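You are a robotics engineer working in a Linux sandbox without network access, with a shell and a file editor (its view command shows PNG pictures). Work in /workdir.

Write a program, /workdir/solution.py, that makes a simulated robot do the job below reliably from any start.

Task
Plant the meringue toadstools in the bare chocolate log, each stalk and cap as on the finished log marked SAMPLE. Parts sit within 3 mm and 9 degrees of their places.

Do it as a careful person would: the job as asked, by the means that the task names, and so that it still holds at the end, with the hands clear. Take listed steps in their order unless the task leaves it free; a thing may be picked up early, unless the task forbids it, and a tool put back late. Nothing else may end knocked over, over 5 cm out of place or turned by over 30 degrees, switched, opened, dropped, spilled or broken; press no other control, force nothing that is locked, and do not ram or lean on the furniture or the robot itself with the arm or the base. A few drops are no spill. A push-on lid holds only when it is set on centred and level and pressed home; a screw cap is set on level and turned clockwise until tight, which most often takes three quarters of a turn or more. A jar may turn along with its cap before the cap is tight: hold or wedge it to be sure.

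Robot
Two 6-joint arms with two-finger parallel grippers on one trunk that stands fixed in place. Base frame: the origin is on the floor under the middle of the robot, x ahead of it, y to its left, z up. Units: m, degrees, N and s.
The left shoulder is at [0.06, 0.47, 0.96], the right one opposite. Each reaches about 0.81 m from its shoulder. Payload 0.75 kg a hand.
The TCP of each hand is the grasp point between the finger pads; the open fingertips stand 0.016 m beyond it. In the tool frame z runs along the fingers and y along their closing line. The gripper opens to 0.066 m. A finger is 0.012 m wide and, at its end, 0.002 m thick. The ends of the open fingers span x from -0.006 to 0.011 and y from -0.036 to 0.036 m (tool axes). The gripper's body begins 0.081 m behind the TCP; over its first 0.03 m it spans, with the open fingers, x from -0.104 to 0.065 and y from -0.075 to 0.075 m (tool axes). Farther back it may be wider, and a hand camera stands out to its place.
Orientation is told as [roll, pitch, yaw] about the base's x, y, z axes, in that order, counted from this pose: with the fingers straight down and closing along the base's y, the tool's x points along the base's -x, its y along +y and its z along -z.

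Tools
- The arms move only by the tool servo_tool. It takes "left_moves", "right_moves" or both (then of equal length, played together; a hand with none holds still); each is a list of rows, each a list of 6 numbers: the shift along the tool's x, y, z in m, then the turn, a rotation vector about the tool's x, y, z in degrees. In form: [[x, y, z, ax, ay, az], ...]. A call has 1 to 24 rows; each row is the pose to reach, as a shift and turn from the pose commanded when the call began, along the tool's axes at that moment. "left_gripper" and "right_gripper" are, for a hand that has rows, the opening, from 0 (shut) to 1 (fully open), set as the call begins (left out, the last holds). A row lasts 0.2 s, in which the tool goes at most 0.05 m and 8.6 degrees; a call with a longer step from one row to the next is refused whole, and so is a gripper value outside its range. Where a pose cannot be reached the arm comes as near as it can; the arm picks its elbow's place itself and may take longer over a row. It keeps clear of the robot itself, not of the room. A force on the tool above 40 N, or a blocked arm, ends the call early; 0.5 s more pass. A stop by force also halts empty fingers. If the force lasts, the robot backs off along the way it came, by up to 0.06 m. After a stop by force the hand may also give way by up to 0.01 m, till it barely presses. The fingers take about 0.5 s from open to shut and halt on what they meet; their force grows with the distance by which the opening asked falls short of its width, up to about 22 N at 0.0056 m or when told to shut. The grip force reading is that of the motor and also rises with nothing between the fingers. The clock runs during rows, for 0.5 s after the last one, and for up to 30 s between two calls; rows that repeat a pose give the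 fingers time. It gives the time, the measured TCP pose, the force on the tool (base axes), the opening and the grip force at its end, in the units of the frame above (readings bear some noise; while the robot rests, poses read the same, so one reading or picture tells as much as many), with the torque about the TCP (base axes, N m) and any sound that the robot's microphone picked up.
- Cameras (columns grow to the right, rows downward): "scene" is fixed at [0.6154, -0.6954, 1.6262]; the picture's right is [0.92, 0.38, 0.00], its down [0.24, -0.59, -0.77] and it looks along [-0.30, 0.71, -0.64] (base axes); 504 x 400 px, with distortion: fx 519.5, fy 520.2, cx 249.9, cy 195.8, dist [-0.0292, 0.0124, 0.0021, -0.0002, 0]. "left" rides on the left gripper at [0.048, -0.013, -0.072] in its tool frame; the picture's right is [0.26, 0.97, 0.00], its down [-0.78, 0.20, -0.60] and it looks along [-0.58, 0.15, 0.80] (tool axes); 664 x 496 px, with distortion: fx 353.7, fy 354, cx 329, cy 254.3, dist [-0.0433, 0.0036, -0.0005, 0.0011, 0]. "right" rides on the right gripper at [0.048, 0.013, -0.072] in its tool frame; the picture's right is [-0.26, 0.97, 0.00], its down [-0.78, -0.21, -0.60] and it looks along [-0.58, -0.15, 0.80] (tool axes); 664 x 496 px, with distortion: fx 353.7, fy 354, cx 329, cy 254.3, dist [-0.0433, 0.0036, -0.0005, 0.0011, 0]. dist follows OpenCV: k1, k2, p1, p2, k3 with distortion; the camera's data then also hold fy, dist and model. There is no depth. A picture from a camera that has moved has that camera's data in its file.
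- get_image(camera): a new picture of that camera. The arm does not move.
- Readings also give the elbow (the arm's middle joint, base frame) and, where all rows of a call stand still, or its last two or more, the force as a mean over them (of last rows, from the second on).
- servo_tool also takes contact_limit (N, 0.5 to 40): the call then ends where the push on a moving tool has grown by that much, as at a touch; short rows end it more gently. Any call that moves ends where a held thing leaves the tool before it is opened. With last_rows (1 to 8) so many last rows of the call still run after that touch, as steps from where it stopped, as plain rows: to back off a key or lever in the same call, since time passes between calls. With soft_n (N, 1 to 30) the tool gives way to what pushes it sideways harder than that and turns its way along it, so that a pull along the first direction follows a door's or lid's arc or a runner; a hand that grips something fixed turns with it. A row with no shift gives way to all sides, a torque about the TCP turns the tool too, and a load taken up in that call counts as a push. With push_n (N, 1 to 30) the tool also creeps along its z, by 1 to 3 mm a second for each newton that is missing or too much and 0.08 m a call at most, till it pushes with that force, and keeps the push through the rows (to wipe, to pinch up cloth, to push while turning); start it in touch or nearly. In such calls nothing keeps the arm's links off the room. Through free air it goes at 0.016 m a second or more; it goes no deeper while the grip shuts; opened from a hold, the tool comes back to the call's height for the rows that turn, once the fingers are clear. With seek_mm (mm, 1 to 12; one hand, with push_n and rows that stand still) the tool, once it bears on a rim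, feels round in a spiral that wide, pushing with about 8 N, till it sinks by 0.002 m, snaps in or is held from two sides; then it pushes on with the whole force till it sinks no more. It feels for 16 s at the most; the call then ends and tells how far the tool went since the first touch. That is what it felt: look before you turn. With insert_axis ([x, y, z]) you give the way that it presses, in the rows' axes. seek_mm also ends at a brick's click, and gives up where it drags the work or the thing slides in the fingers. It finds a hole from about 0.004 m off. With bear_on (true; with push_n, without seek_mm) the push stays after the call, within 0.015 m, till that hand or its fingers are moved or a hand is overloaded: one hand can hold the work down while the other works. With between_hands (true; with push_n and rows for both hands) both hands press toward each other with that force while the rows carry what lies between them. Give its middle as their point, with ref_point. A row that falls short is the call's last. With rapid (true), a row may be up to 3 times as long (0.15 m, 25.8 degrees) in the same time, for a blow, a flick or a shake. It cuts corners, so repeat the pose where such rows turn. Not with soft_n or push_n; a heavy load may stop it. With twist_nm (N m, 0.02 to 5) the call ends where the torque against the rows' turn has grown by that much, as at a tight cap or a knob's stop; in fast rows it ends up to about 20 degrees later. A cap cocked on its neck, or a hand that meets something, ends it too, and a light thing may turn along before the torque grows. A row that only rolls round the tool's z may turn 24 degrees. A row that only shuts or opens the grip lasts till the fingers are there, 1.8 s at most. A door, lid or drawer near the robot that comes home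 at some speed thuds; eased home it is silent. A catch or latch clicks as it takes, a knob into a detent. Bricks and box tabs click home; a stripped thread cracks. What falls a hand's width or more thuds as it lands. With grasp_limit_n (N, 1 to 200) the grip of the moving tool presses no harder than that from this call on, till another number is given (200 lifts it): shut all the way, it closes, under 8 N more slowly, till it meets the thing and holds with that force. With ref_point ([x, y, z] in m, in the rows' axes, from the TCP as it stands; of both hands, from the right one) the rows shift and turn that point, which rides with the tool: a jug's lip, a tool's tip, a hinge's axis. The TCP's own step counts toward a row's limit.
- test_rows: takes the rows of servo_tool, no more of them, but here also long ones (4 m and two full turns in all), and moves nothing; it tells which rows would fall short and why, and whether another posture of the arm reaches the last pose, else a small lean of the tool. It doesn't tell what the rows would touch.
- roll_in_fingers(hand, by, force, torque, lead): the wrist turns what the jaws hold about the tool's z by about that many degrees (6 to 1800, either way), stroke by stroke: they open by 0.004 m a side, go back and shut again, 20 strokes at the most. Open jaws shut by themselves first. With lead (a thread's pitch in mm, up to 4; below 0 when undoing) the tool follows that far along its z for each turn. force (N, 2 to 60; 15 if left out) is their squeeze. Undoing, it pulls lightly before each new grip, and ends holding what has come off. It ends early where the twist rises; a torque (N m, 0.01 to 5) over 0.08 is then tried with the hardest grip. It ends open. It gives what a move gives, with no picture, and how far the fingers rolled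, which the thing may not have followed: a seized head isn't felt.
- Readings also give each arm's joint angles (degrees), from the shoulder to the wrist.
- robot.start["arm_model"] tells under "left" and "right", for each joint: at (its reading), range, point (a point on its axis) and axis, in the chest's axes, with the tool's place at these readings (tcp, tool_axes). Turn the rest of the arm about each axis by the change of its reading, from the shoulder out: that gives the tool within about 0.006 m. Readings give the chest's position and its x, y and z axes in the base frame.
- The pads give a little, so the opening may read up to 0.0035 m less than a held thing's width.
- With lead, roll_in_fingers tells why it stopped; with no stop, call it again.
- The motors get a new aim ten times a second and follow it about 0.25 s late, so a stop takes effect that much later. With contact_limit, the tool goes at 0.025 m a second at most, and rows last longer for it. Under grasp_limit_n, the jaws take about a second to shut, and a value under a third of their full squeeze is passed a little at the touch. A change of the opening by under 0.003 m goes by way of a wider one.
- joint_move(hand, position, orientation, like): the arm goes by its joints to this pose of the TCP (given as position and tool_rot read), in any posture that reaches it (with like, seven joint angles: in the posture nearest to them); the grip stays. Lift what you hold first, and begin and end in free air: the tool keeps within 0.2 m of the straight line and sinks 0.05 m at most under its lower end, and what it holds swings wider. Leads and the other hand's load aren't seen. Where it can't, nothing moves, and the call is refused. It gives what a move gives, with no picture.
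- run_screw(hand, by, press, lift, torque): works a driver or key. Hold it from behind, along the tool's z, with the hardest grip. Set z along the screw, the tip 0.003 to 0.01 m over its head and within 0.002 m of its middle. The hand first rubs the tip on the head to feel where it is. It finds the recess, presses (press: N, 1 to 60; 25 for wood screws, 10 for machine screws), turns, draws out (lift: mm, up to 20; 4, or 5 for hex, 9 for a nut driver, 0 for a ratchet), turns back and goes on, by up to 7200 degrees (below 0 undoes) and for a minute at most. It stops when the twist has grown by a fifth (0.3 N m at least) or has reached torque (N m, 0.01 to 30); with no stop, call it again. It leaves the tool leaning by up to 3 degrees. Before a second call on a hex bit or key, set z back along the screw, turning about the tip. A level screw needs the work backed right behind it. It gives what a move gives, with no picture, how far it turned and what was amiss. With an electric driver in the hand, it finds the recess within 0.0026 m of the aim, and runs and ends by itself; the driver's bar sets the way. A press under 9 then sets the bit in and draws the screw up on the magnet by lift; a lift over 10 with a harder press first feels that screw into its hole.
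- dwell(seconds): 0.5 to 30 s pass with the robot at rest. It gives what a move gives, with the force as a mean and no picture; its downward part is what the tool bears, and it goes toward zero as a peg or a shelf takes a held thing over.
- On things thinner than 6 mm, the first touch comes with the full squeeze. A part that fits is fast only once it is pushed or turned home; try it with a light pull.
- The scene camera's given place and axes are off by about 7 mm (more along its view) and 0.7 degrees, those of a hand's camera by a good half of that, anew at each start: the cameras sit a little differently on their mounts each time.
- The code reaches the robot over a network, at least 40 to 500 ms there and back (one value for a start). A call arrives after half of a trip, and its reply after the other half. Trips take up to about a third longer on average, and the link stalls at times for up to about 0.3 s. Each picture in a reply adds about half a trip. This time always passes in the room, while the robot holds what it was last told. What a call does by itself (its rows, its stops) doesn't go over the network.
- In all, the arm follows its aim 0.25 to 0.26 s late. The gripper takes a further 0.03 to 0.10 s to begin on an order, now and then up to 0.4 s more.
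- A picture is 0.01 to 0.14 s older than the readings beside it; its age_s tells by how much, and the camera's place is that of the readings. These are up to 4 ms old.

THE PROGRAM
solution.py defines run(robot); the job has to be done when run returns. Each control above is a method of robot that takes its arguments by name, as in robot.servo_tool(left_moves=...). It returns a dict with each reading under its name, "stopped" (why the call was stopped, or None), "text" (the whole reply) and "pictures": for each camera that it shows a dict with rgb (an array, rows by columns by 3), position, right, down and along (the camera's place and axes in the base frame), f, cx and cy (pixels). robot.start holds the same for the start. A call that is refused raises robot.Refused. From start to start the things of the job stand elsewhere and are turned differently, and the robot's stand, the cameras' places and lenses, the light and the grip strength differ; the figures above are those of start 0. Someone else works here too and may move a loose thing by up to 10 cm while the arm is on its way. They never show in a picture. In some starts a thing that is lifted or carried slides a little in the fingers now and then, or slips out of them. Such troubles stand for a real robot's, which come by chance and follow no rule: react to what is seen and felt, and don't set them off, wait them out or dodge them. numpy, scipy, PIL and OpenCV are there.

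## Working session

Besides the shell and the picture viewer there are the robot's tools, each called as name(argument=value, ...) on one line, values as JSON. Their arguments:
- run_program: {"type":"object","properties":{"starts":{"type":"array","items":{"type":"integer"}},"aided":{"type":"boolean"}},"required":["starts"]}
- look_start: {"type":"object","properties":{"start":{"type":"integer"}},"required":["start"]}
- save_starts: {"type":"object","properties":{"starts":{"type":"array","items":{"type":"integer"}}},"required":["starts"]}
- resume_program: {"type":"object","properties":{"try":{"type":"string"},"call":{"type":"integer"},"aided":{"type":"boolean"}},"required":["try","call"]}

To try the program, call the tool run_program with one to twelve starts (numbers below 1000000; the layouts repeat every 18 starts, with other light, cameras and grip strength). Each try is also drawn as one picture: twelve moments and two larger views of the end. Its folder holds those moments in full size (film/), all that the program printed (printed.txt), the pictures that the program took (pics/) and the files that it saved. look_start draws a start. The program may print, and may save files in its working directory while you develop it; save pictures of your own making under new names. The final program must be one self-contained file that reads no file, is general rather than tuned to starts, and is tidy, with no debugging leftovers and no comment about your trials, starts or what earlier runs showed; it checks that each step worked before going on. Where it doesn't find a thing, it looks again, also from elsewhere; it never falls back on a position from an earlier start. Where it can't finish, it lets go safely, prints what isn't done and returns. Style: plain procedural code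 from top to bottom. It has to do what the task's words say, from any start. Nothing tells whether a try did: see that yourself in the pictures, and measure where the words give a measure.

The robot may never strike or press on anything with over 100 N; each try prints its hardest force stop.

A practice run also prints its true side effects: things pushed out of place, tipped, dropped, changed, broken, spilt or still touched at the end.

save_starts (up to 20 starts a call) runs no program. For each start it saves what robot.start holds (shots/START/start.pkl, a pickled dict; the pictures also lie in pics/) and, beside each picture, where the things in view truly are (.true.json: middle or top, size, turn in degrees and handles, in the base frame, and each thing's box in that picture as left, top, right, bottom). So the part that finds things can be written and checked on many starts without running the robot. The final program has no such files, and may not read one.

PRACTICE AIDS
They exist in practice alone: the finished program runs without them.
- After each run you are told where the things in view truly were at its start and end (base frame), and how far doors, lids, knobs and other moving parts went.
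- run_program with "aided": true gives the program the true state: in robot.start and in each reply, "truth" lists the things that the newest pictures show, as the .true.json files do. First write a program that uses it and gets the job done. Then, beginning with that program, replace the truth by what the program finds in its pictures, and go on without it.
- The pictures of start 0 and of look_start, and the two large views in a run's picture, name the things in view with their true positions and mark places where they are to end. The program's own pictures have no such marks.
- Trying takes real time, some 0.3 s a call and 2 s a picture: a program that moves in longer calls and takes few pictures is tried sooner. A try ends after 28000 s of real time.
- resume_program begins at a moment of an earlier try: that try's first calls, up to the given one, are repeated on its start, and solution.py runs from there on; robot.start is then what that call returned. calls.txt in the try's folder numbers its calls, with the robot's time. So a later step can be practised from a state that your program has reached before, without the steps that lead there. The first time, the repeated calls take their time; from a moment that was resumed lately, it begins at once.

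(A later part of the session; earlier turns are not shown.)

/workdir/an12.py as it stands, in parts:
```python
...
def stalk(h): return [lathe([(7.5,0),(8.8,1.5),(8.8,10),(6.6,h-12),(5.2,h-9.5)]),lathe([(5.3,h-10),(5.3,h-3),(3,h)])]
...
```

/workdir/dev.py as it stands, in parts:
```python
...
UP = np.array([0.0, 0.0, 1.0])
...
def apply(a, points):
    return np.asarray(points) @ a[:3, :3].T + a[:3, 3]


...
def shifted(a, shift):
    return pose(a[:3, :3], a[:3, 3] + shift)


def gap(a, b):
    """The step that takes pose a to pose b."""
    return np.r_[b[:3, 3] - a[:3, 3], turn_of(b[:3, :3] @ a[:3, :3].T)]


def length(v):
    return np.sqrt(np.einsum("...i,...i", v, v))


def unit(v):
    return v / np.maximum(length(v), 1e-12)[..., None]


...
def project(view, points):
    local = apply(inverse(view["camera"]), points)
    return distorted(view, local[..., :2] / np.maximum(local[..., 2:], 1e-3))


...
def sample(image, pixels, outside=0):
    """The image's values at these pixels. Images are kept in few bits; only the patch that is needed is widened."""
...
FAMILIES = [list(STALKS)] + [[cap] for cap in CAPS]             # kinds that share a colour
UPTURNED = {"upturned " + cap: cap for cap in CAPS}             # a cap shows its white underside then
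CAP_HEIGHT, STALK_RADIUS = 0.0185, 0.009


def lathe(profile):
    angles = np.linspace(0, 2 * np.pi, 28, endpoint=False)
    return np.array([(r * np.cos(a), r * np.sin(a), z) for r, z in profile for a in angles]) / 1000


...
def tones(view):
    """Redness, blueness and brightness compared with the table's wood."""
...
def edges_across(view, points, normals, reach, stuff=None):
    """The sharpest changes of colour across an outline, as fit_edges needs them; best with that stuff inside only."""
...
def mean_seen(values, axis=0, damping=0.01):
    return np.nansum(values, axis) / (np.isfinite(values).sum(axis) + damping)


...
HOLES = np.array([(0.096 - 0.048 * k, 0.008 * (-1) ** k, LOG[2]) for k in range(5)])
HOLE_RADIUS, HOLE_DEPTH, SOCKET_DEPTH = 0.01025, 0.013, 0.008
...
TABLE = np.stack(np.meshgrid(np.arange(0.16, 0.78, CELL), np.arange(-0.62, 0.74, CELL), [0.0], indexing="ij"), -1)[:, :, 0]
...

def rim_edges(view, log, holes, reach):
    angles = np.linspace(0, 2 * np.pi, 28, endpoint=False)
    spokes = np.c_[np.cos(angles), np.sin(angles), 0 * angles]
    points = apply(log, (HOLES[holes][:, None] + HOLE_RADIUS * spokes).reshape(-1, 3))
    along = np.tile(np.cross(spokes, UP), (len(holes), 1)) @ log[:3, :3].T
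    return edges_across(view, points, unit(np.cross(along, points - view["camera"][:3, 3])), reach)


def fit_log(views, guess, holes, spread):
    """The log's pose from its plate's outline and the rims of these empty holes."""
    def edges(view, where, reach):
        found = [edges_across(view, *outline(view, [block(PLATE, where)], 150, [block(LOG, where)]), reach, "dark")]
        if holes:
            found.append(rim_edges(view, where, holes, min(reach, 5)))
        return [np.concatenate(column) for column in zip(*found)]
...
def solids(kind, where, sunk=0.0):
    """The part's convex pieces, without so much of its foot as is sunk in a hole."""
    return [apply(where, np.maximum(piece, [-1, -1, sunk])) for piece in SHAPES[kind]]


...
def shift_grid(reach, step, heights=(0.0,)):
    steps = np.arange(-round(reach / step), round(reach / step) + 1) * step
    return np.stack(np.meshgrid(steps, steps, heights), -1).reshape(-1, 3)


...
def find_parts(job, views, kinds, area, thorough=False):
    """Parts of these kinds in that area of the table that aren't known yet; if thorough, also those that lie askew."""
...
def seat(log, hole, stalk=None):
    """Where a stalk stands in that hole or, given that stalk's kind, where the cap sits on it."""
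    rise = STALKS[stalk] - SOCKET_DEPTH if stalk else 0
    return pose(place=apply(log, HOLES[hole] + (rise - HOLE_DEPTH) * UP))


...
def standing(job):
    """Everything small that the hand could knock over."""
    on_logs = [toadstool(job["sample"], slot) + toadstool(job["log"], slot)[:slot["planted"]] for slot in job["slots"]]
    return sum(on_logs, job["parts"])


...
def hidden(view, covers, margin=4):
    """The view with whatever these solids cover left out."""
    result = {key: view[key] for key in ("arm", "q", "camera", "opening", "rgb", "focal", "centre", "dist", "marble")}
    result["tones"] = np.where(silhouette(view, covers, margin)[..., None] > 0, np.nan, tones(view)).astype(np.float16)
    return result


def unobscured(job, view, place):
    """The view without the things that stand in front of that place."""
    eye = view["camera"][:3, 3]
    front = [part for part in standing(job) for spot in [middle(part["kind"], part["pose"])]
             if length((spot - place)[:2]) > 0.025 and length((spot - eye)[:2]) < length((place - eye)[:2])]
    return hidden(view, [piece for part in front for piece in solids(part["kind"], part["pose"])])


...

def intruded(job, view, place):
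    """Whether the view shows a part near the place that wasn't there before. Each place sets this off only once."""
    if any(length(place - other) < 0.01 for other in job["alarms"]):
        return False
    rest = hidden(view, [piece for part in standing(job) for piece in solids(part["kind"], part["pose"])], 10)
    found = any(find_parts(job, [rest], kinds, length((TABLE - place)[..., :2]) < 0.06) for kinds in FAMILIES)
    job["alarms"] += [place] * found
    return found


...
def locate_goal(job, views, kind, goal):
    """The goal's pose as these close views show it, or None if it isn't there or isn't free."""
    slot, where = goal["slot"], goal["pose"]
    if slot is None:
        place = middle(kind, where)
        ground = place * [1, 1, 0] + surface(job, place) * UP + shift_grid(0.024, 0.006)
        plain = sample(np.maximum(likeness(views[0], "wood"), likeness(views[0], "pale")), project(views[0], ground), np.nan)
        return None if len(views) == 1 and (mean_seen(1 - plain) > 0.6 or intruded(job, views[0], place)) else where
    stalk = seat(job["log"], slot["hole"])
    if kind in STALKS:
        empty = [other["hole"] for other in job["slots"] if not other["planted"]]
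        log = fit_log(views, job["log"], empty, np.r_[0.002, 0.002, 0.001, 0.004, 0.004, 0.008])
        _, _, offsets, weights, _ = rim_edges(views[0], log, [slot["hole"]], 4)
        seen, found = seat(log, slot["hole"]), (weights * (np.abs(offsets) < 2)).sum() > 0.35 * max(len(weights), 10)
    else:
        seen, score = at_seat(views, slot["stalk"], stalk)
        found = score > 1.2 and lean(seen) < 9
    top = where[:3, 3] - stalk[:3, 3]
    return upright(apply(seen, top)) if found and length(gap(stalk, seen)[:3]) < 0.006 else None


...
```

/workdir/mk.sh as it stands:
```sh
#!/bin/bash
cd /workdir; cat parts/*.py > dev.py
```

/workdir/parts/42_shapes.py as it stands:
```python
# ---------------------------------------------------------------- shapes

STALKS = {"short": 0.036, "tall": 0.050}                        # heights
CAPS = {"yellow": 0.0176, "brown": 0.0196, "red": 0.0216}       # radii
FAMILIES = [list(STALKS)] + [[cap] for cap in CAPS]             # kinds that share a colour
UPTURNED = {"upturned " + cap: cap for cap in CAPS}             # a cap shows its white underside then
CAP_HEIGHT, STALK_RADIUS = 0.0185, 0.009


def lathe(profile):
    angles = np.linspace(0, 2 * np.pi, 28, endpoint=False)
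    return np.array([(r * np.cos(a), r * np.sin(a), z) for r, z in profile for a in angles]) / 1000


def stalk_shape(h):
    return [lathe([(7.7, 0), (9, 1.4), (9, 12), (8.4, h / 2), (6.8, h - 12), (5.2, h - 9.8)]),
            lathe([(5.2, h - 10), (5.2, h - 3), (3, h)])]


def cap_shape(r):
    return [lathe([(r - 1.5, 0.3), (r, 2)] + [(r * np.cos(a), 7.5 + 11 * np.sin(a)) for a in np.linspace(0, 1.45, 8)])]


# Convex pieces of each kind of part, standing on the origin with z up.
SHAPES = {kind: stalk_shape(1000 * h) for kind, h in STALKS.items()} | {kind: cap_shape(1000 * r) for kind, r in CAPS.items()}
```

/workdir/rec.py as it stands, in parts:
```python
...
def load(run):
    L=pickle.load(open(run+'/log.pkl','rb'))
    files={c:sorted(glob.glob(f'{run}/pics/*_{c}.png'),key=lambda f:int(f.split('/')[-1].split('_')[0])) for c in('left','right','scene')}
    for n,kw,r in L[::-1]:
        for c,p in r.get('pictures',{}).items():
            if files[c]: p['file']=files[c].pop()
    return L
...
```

View /workdir/v/a.png

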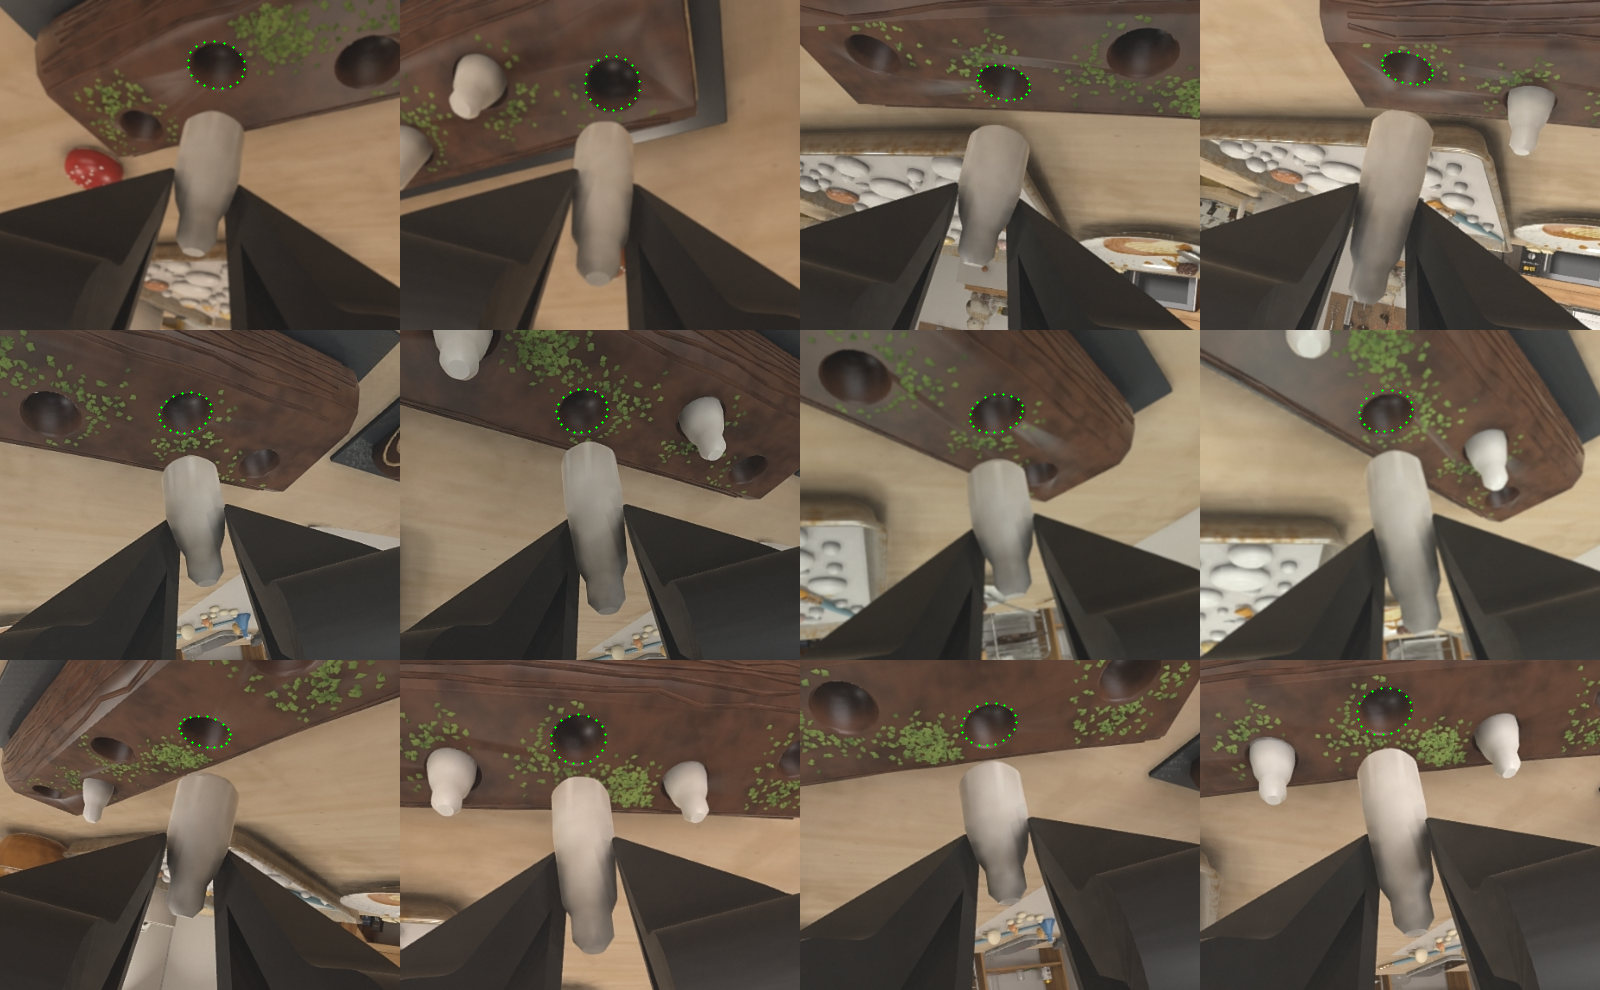

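```bash
cd /workdir; cat > an67.py <<'E'
from hist import *
rng=np.random.default_rng(0)
def contrast(view,log,hole):
    a=np.linspace(0,2*np.pi,36,endpoint=False); sp=np.c_[np.cos(a),np.sin(a),0*a]
    t=tones(view).astype(np.float32); red=t[...,0]+t[...,2]
    inner,outer=(sample(red,project(view,apply(log,HOLES[hole]+r*sp)),np.nan) for r in (HOLE_RADIUS-0.003,HOLE_RADIUS+0.0025))
    d=outer-inner
    return np.nanpercentile(d,25),np.nanmedian(d),mean_seen(np.clip(d,-0.3,0.3),damping=4),np.isfinite(d).mean()
T=[];F=[]
for f in sorted(glob.glob('v/holes_*.pkl')):
    for c in pickle.load(open(f,'rb')):
        if c['n']!=1: continue
        job=c['job']; slot=c['goal']['slot']; v=hidden(unobscured(job,c['view'],c['goal']['pose'][:3,3]),solids(c['kind'],c['held']))
        empty=[o['hole'] for o in job['slots'] if not o['planted']]; sp=np.r_[0.002,0.002,0.001,0.004,0.004,0.008]
        log=fit_log([v],job['log'],empty,sp); T.append(contrast(v,log,slot['hole']))
        for k in range(16):
            r=[0.005,0.008,0.012,0.02,0.03,0.05,0.07,0.09][k%8]; a=rng.uniform(0,6.28); g=shifted(job['log'],[r*np.cos(a),r*np.sin(a),0])
            l2=fit_log([v],g,empty,sp); e=length(gap(seat(l2,slot['hole']),seat(log,slot['hole']))[:2])
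            F.append((r*1000,e*1000,*contrast(v,l2,slot['hole'])))
np.set_printoptions(precision=2)
T=np.array(T);F=np.array(F); print('true min',T.min(0),'mean',T.mean(0)); print(np.sort(T[:,2]))
for lo,hi in((0,2),(2,4),(4,7),(7,15),(15,200)):
    S=F[(F[:,1]>=lo)&(F[:,1]<hi)]; print(lo,hi,len(S),'max',np.nanmax(S[:,2:],0) if len(S) else '', '95%',np.nanpercentile(S[:,2:],95,0) if len(S) else '')
print(F[np.argsort(-np.nan_to_num(F[:,4])*(F[:,1]>3))[:14]])
E
python an67.py 2>&1 | grep -v Warn
```

```text
  return _nanquantile_unchecked(
  return np.nanpercentile(d,25),np.nanmedian(d),mean_seen(np.clip(d,-0.3,0.3),damping=4),np.isfinite(d).mean()
true min [-0.    0.23  0.14  0.81] mean [0.23 0.41 0.22 0.98]
[0.14 0.17 0.18 0.18 0.19 0.2  0.2  0.2  0.2  0.2  0.2  0.21 0.22 0.22 0.22 0.22 0.23 0.23 0.23 0.24 0.24 0.25 0.25 0.25 0.25 0.25 0.26 0.26 0.26 0.26]
0 2 4 max [0.41 0.55 0.26 1.  ] 95% [0.4  0.54 0.26 1.  ]
2 4 12 max [0.3  0.62 0.26 1.  ] 95% [0.3  0.51 0.25 1.  ]
4 7 59 max [0.3  0.45 0.22 1.  ] 95% [0.12 0.38 0.2  1.  ]
7 15 104 max [0.1  0.21 0.17 1.  ] 95% [0.05 0.14 0.12 1.  ]
15 200 301 max [0.21 0.56 0.21 1.  ] 95% [0.03 0.1  0.07 1.  ]
[[ 5.    3.66  0.27  0.42  0.24  1.  ]
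 [ 5.    3.12  0.22  0.62  0.23  1.  ]
 [ 5.    4.16  0.25  0.45  0.22  1.  ]
 [50.   49.85  0.21  0.48  0.21  1.  ]
 [ 5.    4.13  0.3   0.39  0.21  0.81]
 [50.   50.67  0.16  0.41  0.21  1.  ]
 [ 5.    4.21  0.12  0.41  0.2   1.  ]
 [ 5.    4.7   0.12  0.38  0.2   1.  ]
 [ 5.    4.37  0.09  0.37  0.19  1.  ]
 [70.   69.15  0.17  0.2   0.19  1.  ]
 [ 5.    3.24  0.12  0.21  0.19  1.  ]
 [ 5.    4.19  0.09  0.26  0.18  1.  ]
 [ 8.    8.47  0.1   0.18  0.17  1.  ]
 [ 5.    3.54  0.09  0.17  0.16  1.  ]]
```

```bash
cd /workdir; cat > an67.py <<'E'
from hist import *
rng=np.random.default_rng(0)
def hole_seen(view,log,hole):
    a=np.linspace(0,2*np.pi,36,endpoint=False); sp=np.c_[np.cos(a),np.sin(a),0*a]
    shifts=shift_grid(0.015,0.001); red=tones(view)[...,0]+tones(view)[...,2]
    inner,outer=(sample(red,project(view,apply(log,HOLES[hole]+shifts[:,None]+r*sp)),np.nan) for r in (HOLE_RADIUS-0.002,HOLE_RADIUS+0.002))
    c=mean_seen(np.clip(outer-inner,-0.3,0.3),1,damping=4)
    return length(shifts[c.argmax()])*1000,c.max()
T=[];F=[]
for f in sorted(glob.glob('v/holes_*.pkl')):
    for c in pickle.load(open(f,'rb')):
        if c['n']!=1: continue
        job=c['job']; slot=c['goal']['slot']; v=hidden(unobscured(job,c['view'],c['goal']['pose'][:3,3]),solids(c['kind'],c['held']))
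        empty=[o['hole'] for o in job['slots'] if not o['planted']]; sp=np.r_[0.002,0.002,0.001,0.004,0.004,0.008]
        log=fit_log([v],job['log'],empty,sp); T.append(hole_seen(v,log,slot['hole']))
        for k in range(16):
            r=[0.005,0.008,0.012,0.02,0.03,0.05,0.07,0.09][k%8]; a=rng.uniform(0,6.28); g=shifted(job['log'],[r*np.cos(a),r*np.sin(a),0])
            l2=fit_log([v],g,empty,sp); e=length(gap(seat(l2,slot['hole']),seat(log,slot['hole']))[:2])
            F.append((r*1000,e*1000,*hole_seen(v,l2,slot['hole'])))
np.set_printoptions(precision=2)
T=np.array(T);F=np.array(F); print(np.sort(T[:,0]),np.sort(T[:,1]),sep='\n')
print(len(F)); print(F[(F[:,2]<3.1)&(F[:,1]>2.5)])
E
python an67.py 2>&1 | grep -v Warn
```

```text
[1.   1.   1.   1.   1.   1.   1.   1.41 1.41 1.41 1.41 1.41 1.41 1.41 1.41 1.41 1.41 1.41 1.41 1.41 2.   2.   2.   2.   2.24 2.24 2.24 2.24 2.24 2.24]
[0.19 0.21 0.21 0.21 0.22 0.22 0.22 0.22 0.22 0.22 0.22 0.23 0.23 0.23 0.23 0.24 0.24 0.24 0.24 0.24 0.25 0.25 0.25 0.25 0.25 0.26 0.27 0.27 0.27 0.27]
480
[[ 5.    3.12  2.24  0.25]
 [ 5.    2.91  1.    0.23]
 [ 5.    3.54  3.    0.23]
 [70.   70.48  2.24  0.11]
 [ 5.    3.24  2.83  0.22]
 [30.   30.81  1.    0.09]
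 [30.   30.12  1.    0.15]
 [50.   50.67  1.41  0.24]
 [50.   49.85  1.    0.22]
 [ 5.    4.12  3.    0.24]
 [70.   69.9   2.    0.12]
 [ 5.    4.41  3.    0.22]]
```

```bash
cd /workdir; python - <<'E'
def sub(p,old,new,n=1):
    s=open(p).read(); assert s.count(old)>=1,(p,old); open(p,'w').write(s.replace(old,new))
sub('parts/50_logs.py','''def rim_edges(view, log, holes, reach):
    angles = np.linspace(0, 2 * np.pi, 28, endpoint=False)
    spokes = np.c_[np.cos(angles), np.sin(angles), 0 * angles]
    points = apply(log, (HOLES[holes][:, None] + HOLE_RADIUS * spokes).reshape(-1, 3))
    along = np.tile(np.cross(spokes, UP), (len(holes), 1)) @ log[:3, :3].T
    return edges_across(view, points, unit(np.cross(along, points - view["camera"][:3, 3])), reach)
''','''def rim_edges(view, log, holes, reach):
    points = apply(log, (HOLES[holes][:, None] + HOLE_RADIUS * SPOKES).reshape(-1, 3))
    along = np.tile(np.cross(SPOKES, UP), (len(holes), 1)) @ log[:3, :3].T
    return edges_across(view, points, unit(np.cross(along, points - view["camera"][:3, 3])), reach)


def hole_seen(view, log, hole):
    """Whether the view shows the hole's dark disc where the log's pose has it."""
    shifts, red = shift_grid(0.015, 0.001), tones(view)[..., 0] + tones(view)[..., 2]
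    inner, outer = (sample(red, project(view, apply(log, HOLES[hole] + shifts[:, None] + radius * SPOKES)), np.nan)
                    for radius in (HOLE_RADIUS - 0.002, HOLE_RADIUS + 0.002))
    contrast = mean_seen(np.clip(outer - inner, -0.3, 0.3), 1, damping=3)
    return contrast.max() > 0.13 and length(shifts[contrast.argmax()]) < 0.0035
''')
sub('parts/42_shapes.py','''def lathe(profile):
    angles = np.linspace(0, 2 * np.pi, 28, endpoint=False)
    return np.array([(r * np.cos(a), r * np.sin(a), z) for r, z in profile for a in angles]) / 1000
''','''def lathe(profile):
    """The corners of a round solid, from its profile of radii and heights in mm."""
    return np.vstack([r * SPOKES + z * UP for r, z in profile]) / 1000
''')
sub('parts/42_shapes.py','CAP_HEIGHT, STALK_RADIUS = 0.0185, 0.009\n','CAP_HEIGHT, STALK_RADIUS = 0.0185, 0.009\nSPOKES = np.array([(np.cos(a), np.sin(a), 0) for a in np.linspace(0, 2 * np.pi, 28, endpoint=False)])\n')
sub('parts/80_handle.py','''def intruded(job, view, place):
    """Whether the view shows a part near the place that wasn't there before. Each place sets this off only once."""
    if any(length(place - other) < 0.01 for other in job["alarms"]):
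        return False
    rest = hidden(view, [piece for part in standing(job) for piece in solids(part["kind"], part["pose"])], 10)
    found = any(find_parts(job, [rest], kinds, length((TABLE - place)[..., :2]) < 0.06) for kinds in FAMILIES)
    job["alarms"] += [place] * found
    return found
''','''def first_alarm(job, place):
    """Note a doubt about that place; False if it came up before, as a survey has settled it since."""
    first = all(length(place - other) > 0.006 for other in job["alarms"])
    job["alarms"].append(place)
    return first


def intruded(job, view, place):
    """Whether the view shows a part near the place that wasn't there before."""
    rest = hidden(view, [piece for part in standing(job) for piece in solids(part["kind"], part["pose"])], 10)
    nearby = length((TABLE - place)[..., :2]) < 0.06
    return any(find_parts(job, [rest], kinds, nearby) for kinds in FAMILIES) and first_alarm(job, place)
''')
sub('parts/80_handle.py','''        _, _, offsets, weights, _ = rim_edges(views[0], log, [slot["hole"]], 4)
        seen, found = seat(log, slot["hole"]), (weights * (np.abs(offsets) < 2)).sum() > 0.35 * max(len(weights), 10)
''','''        seen = seat(log, slot["hole"])
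        found = hole_seen(views[0], log, slot["hole"]) or not first_alarm(job, stalk[:3, 3])
''')
E
./mk.sh; cat > an68.py <<'E'
from hist import *
ok=[]
for f in sorted(glob.glob('v/holes_*.pkl')):
    for c in pickle.load(open(f,'rb')):
        job=c['job']; v=hidden(unobscured(job,c['view'],c['goal']['pose'][:3,3]),solids(c['kind'],c['held']))
        vs=[v] if c['n']==1 else vs+[v]; job['alarms']=[]
        ok.append(locate_goal(job,vs,c['kind'],c['goal']) is not None)
print(sum(ok),len(ok))
L=log('028_start47')
for i in (215,218,222,230,250):
    while L[i][0]!='get_image': i+=1
    print(i,[(t['centre'],t.get('tilt')) for t in L[i][2]['truth'] if t['name'].startswith('yellow toad') and t['centre'][2]>.93])
E
python an68.py; awk 'length>120' dev.py | wc -l; awk 'length>130' dev.py | wc -l; python -m pyflakes dev.py 2>&1 | head; python -m black --version; python -m pycodestyle --version
```

```text
60 60
215 [([0.574, -0.056, 0.959], 0)]
218 [([0.574, -0.056, 0.959], 0)]
222 [([0.574, -0.056, 0.959], 0)]
230 [([0.574, -0.056, 0.959], 0)]
251 [([0.574, -0.056, 0.959], 0)]
40
9
python3.13: No module named pyflakes
python3.13: No module named black
python3.13: No module named pycodestyle
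```

```bash
cd /workdir; wc dev.py; awk 'length>120 {print FILENAME":"FNR": "$0}' parts/*.py; cat > lint.py <<'E'
import ast,sys,collections
src=open('dev.py').read(); t=ast.parse(src)
loads=collections.Counter(n.id for n in ast.walk(t) if isinstance(n,ast.Name) and isinstance(n.ctx,ast.Load))
top=[]
for n in t.body:
    if isinstance(n,ast.FunctionDef): top.append(n.name)
    elif isinstance(n,ast.Assign): top+=[x.id for x in ast.walk(n) if isinstance(x,ast.Name) and isinstance(x.ctx,ast.Store) and x.id.isupper()]
    elif isinstance(n,(ast.Import,ast.ImportFrom)): top+=[(a.asname or a.name) for a in n.names]
print('unused top',[x for x in top if not loads[x]],'dups',[x for x,c in collections.Counter(top).items() if c>1])
import builtins
for f in t.body:
    if isinstance(f,ast.FunctionDef):
        st={n.id for n in ast.walk(f) if isinstance(n,ast.Name) and isinstance(n.ctx,ast.Store)}|{a.arg for a in ast.walk(f) if isinstance(a,ast.arg)}|{n.name for n in ast.walk(f) if isinstance(n,(ast.FunctionDef,ast.ExceptHandler)) and n is not f and n.name}
        ld={n.id for n in ast.walk(f) if isinstance(n,ast.Name) and isinstance(n.ctx,ast.Load)}
        if st-ld-{'_'}: print(f.name,'unused',st-ld-{'_'})
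        if ld-st-set(top)-set(dir(builtins)): print(f.name,'UNDEFINED',ld-st-set(top)-set(dir(builtins)))
        if st&set(top): print(f.name,'shadows',st&set(top))
print('no doc:',[f.name for f in t.body if isinstance(f,ast.FunctionDef) and not ast.get_docstring(f)])
E
python lint.py
```

```text
 1884 11781 92010 dev.py
parts/20_arm.py:152:         note_readings(arm, robot.joint_move(hand=arm["hand"], position=tool[:3, 3].tolist(), orientation=angles.tolist(),
parts/20_arm.py:232:             step[free] = np.linalg.lstsq(np.r_[jacobian, reluctance][:, free], np.r_[miss * weights, np.zeros(6)], rcond=None)[0]
parts/30_cam.py:10:     return {"arm": arm, "q": arm["q"], "camera": true_camera(arm, arm["q"]), "opening": arm["opening"], "rgb": picture["rgb"],
parts/30_cam.py:47:     columns, rows = (np.clip(pixels[..., k], -2, image.shape[1 - k] + 1).astype(np.float32).reshape(-1, pixels.shape[-2])
parts/35_finger.py:79:             step = np.linalg.solve(slope.T @ (slope * trust[:, None]) + firmness, slope.T @ (trust * offsets) - firmness @ moved)
parts/35_finger.py:90:           np.array([(x, y, z) for x, z in ((19.4, -38.4), (25.5, -44), (27.5, -50), (26.5, -58), (21, -75), (-27, -75), (-21.4, -40))
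parts/35_finger.py:124:     outside, inside = (sample(grey, project(view, points + shifts[:, None] + d * normals), 0.5) for d in (0.0015, -0.0015))
parts/40_calib.py:3: ERROR_SPREAD = np.r_[np.radians([0.7, 0.7, 0.7, 2.5, 2.5, 2.5]), [0.001] * 3, np.radians([0.3] * 3), np.radians([1.5] * 2)]
parts/40_calib.py:58:     """Bundle adjustment of both arms' errors; returns the points that were seen well and the share of sightings that fit."""
parts/42_shapes.py:26: SHAPES = {kind: stalk_shape(1000 * h) for kind, h in STALKS.items()} | {kind: cap_shape(1000 * r) for kind, r in CAPS.items()}
parts/45_tones.py:66:             result = np.where(np.isnan(result), np.nan, cv2.morphologyEx(np.nan_to_num(result), cv2.MORPH_CLOSE, flecks))
parts/45_tones.py:77:     strength = ((slope ** 2).sum(2) + 24 * slope.var(2)) ** 0.25 * np.exp(-0.3 * np.linspace(-1, 1, slope.shape[1]) ** 2)
parts/50_logs.py:7: TABLE = np.stack(np.meshgrid(np.arange(0.16, 0.78, CELL), np.arange(-0.62, 0.74, CELL), [0.0], indexing="ij"), -1)[:, :, 0]
parts/50_logs.py:58:                          for view in views if (view["camera"][2, 3] - log[2, 3]) > 0.5 * length(view["camera"][:3, 3] - log[:3, 3])])
parts/55_parts.py:67:     rough = sorted((best_match(views, kind, guess, shifts, sunk, band=0.0035) for guess in guesses), key=lambda match: -match[0])
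parts/55_parts.py:68:     finer = [best_match(views, kind, guess, shift_grid(0.006, 0.002, (-0.002, 0, 0.002)), sunk)[1] for _, guess in rough[:count]]
parts/55_parts.py:89:     return max((part for part in parts if -0.008 < part["float"] < 0.005), key=lambda part: part["score"], default=dict(parts[0], score=0))
parts/55_parts.py:100:     return {"kind": kind, "pose": where, "score": score, "float": room(job, np.vstack(solids(kind, where)))[0].min(), "sunk": 0}
parts/60_plan.py:13: FINGER_POINTS = np.vstack([FINGER[0][:4] + s * (FINGER[0][4:] - FINGER[0][:4]) for s in np.linspace(0, 1, 10) ** 1.3] + [FINGER[1]])
parts/60_plan.py:22:     return [(size, job[log]) for log in ("log", "sample") for size in (PLATE, LOG)] + [(BOARD, board) for board in job["boards"]]
parts/60_plan.py:33:     return box_distance(np.abs(apply(inverse(where), points * [1, 1, 0] + where[2, 3] * UP)[..., :2]) - np.array(size[:2]) / 2)
parts/60_plan.py:38:     return np.max([np.where(beyond_edge(size, where, points) < 0, where[2, 3] + size[2], job["level"]) for size, where in slabs(job)], 0)
parts/60_plan.py:126:     usable = (stretch(arm, raised) < STRETCH - 0.004 + 3 * ease) & (tools[:, 2, 2] < -0.35) & (lowest > job["level"] + 0.004)
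parts/60_plan.py:169:         ends = [tool_options(job, arm, where, [grip["pose"] for grip in grips], ease) for where in (part["pose"], goal["pose"])]
parts/60_plan.py:215:             then = onward and plan_move(job, dict(part, pose=rest, float=0), onward, ease, part, limit - extra - first["cost"])
parts/75_scene.py:29:     logs = [fit_slab(views, "dark", PLATE, guess, load=LOG) for guess in find_slabs(views, "dark", PLATE, job["level"], 2)]
parts/75_scene.py:32:         job["boards"] = [fit_slab(views, "pale", BOARD, guess) for guess in find_slabs(views, "pale", BOARD, job["level"], 1)]
parts/75_scene.py:40:     readings = [(read_toadstools(views, log @ upright([0, 0, 0], yaw)), k, yaw) for k, log in enumerate(logs) for yaw in (0, np.pi)]
parts/75_scene.py:45:     job["slots"] = [{"hole": hole, "stalk": stalk, "cap": cap, "planted": 0} for hole, (_, stalk, cap) in enumerate(toadstools)]
parts/75_scene.py:54:     job["log"], job["sample"] = (new @ upright([0, 0, 0], np.pi * (old[:3, 0] @ new[:3, 0] < 0)) for old, new in zip(before, logs))
parts/75_scene.py:69:     """Two more pictures of the slot, from either side and as steeply as the nearer arm can, if the views show it badly."""
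parts/75_scene.py:102:     known = [block(*slab) for slab in slabs(job)] + [piece for part in standing(job) for piece in solids(part["kind"], part["pose"])]
parts/75_scene.py:110:     feet = np.vstack([block(*slab) for slab in slabs(job)] + [middle(part["kind"], part["pose"]) for part in job["parts"]])
parts/75_scene.py:111:     table = cv2.fillConvexPoly(np.zeros(TABLE.shape[:2], np.uint8), cv2.convexHull(np.int32(table_cells(feet)[::-1]).T.copy()), 1)
parts/75_scene.py:136:     """Add a survey to the views, calibrate the hands on them, read the sample and take stock; True if all that worked."""
parts/80_handle.py:51:     """A pose drawn up and back from the tool pose so that the camera sees what is there, and one as high right over it."""
parts/80_handle.py:185:         plain = sample(np.maximum(likeness(views[0], "wood"), likeness(views[0], "pale")), project(views[0], ground), np.nan)
parts/80_handle.py:258:     buried = [apply(load["target"], np.minimum(SHAPES[load["kind"]][0], [1, 1, depth]))] if load["kind"] in STALKS else []
parts/80_handle.py:288:     rests += [(5, resting(load["kind"], spot, way)) for spot in spots for way in attitudes((LYING,), 60) if load["kind"] in STALKS]
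parts/90_main.py:70:         print("all five toadstools are planted as on the sample" if job["sure"] else "not done: the last check of the log")
unused top ['on_plane', 'run'] dups []
silhouette shadows {'solids'}
outline shadows {'solids'}
matches shadows {'likeness'}
calibrate unused {'stage'}
no doc: ['turn', 'turn_of', 'pose', 'inverse', 'apply', 'shifted', 'length', 'unit', 'cross_matrix', 'true_camera', 'true_tool', 'posture_for', 'bearing', 'stretch', 'note_readings', 'lead_terms', 'sweep_to', 'given_camera', 'take_view', 'project', 'distorted', 'on_plane', 'flattened', 'finger_mask', 'features', 'matches', 'stalk_shape', 'cap_shape', 'ramp', 'mean_seen', 'block', 'upright', 'fit_slab', 'rim_edges', 'middle', 'shift_grid', 'fit_part', 'is_new', 'box_distance', 'lattice', 'hand_points', 'slabs', 'table_cells', 'cheapest', 'spot_goal', 'on_log', 'station', 'sweep', 'mark_marble', 'look', 'slot_views', 'look_again', 'set_opening', 'at_height', 'clearance', 'park', 'glide', 'slid', 'name_of', 'run']
```

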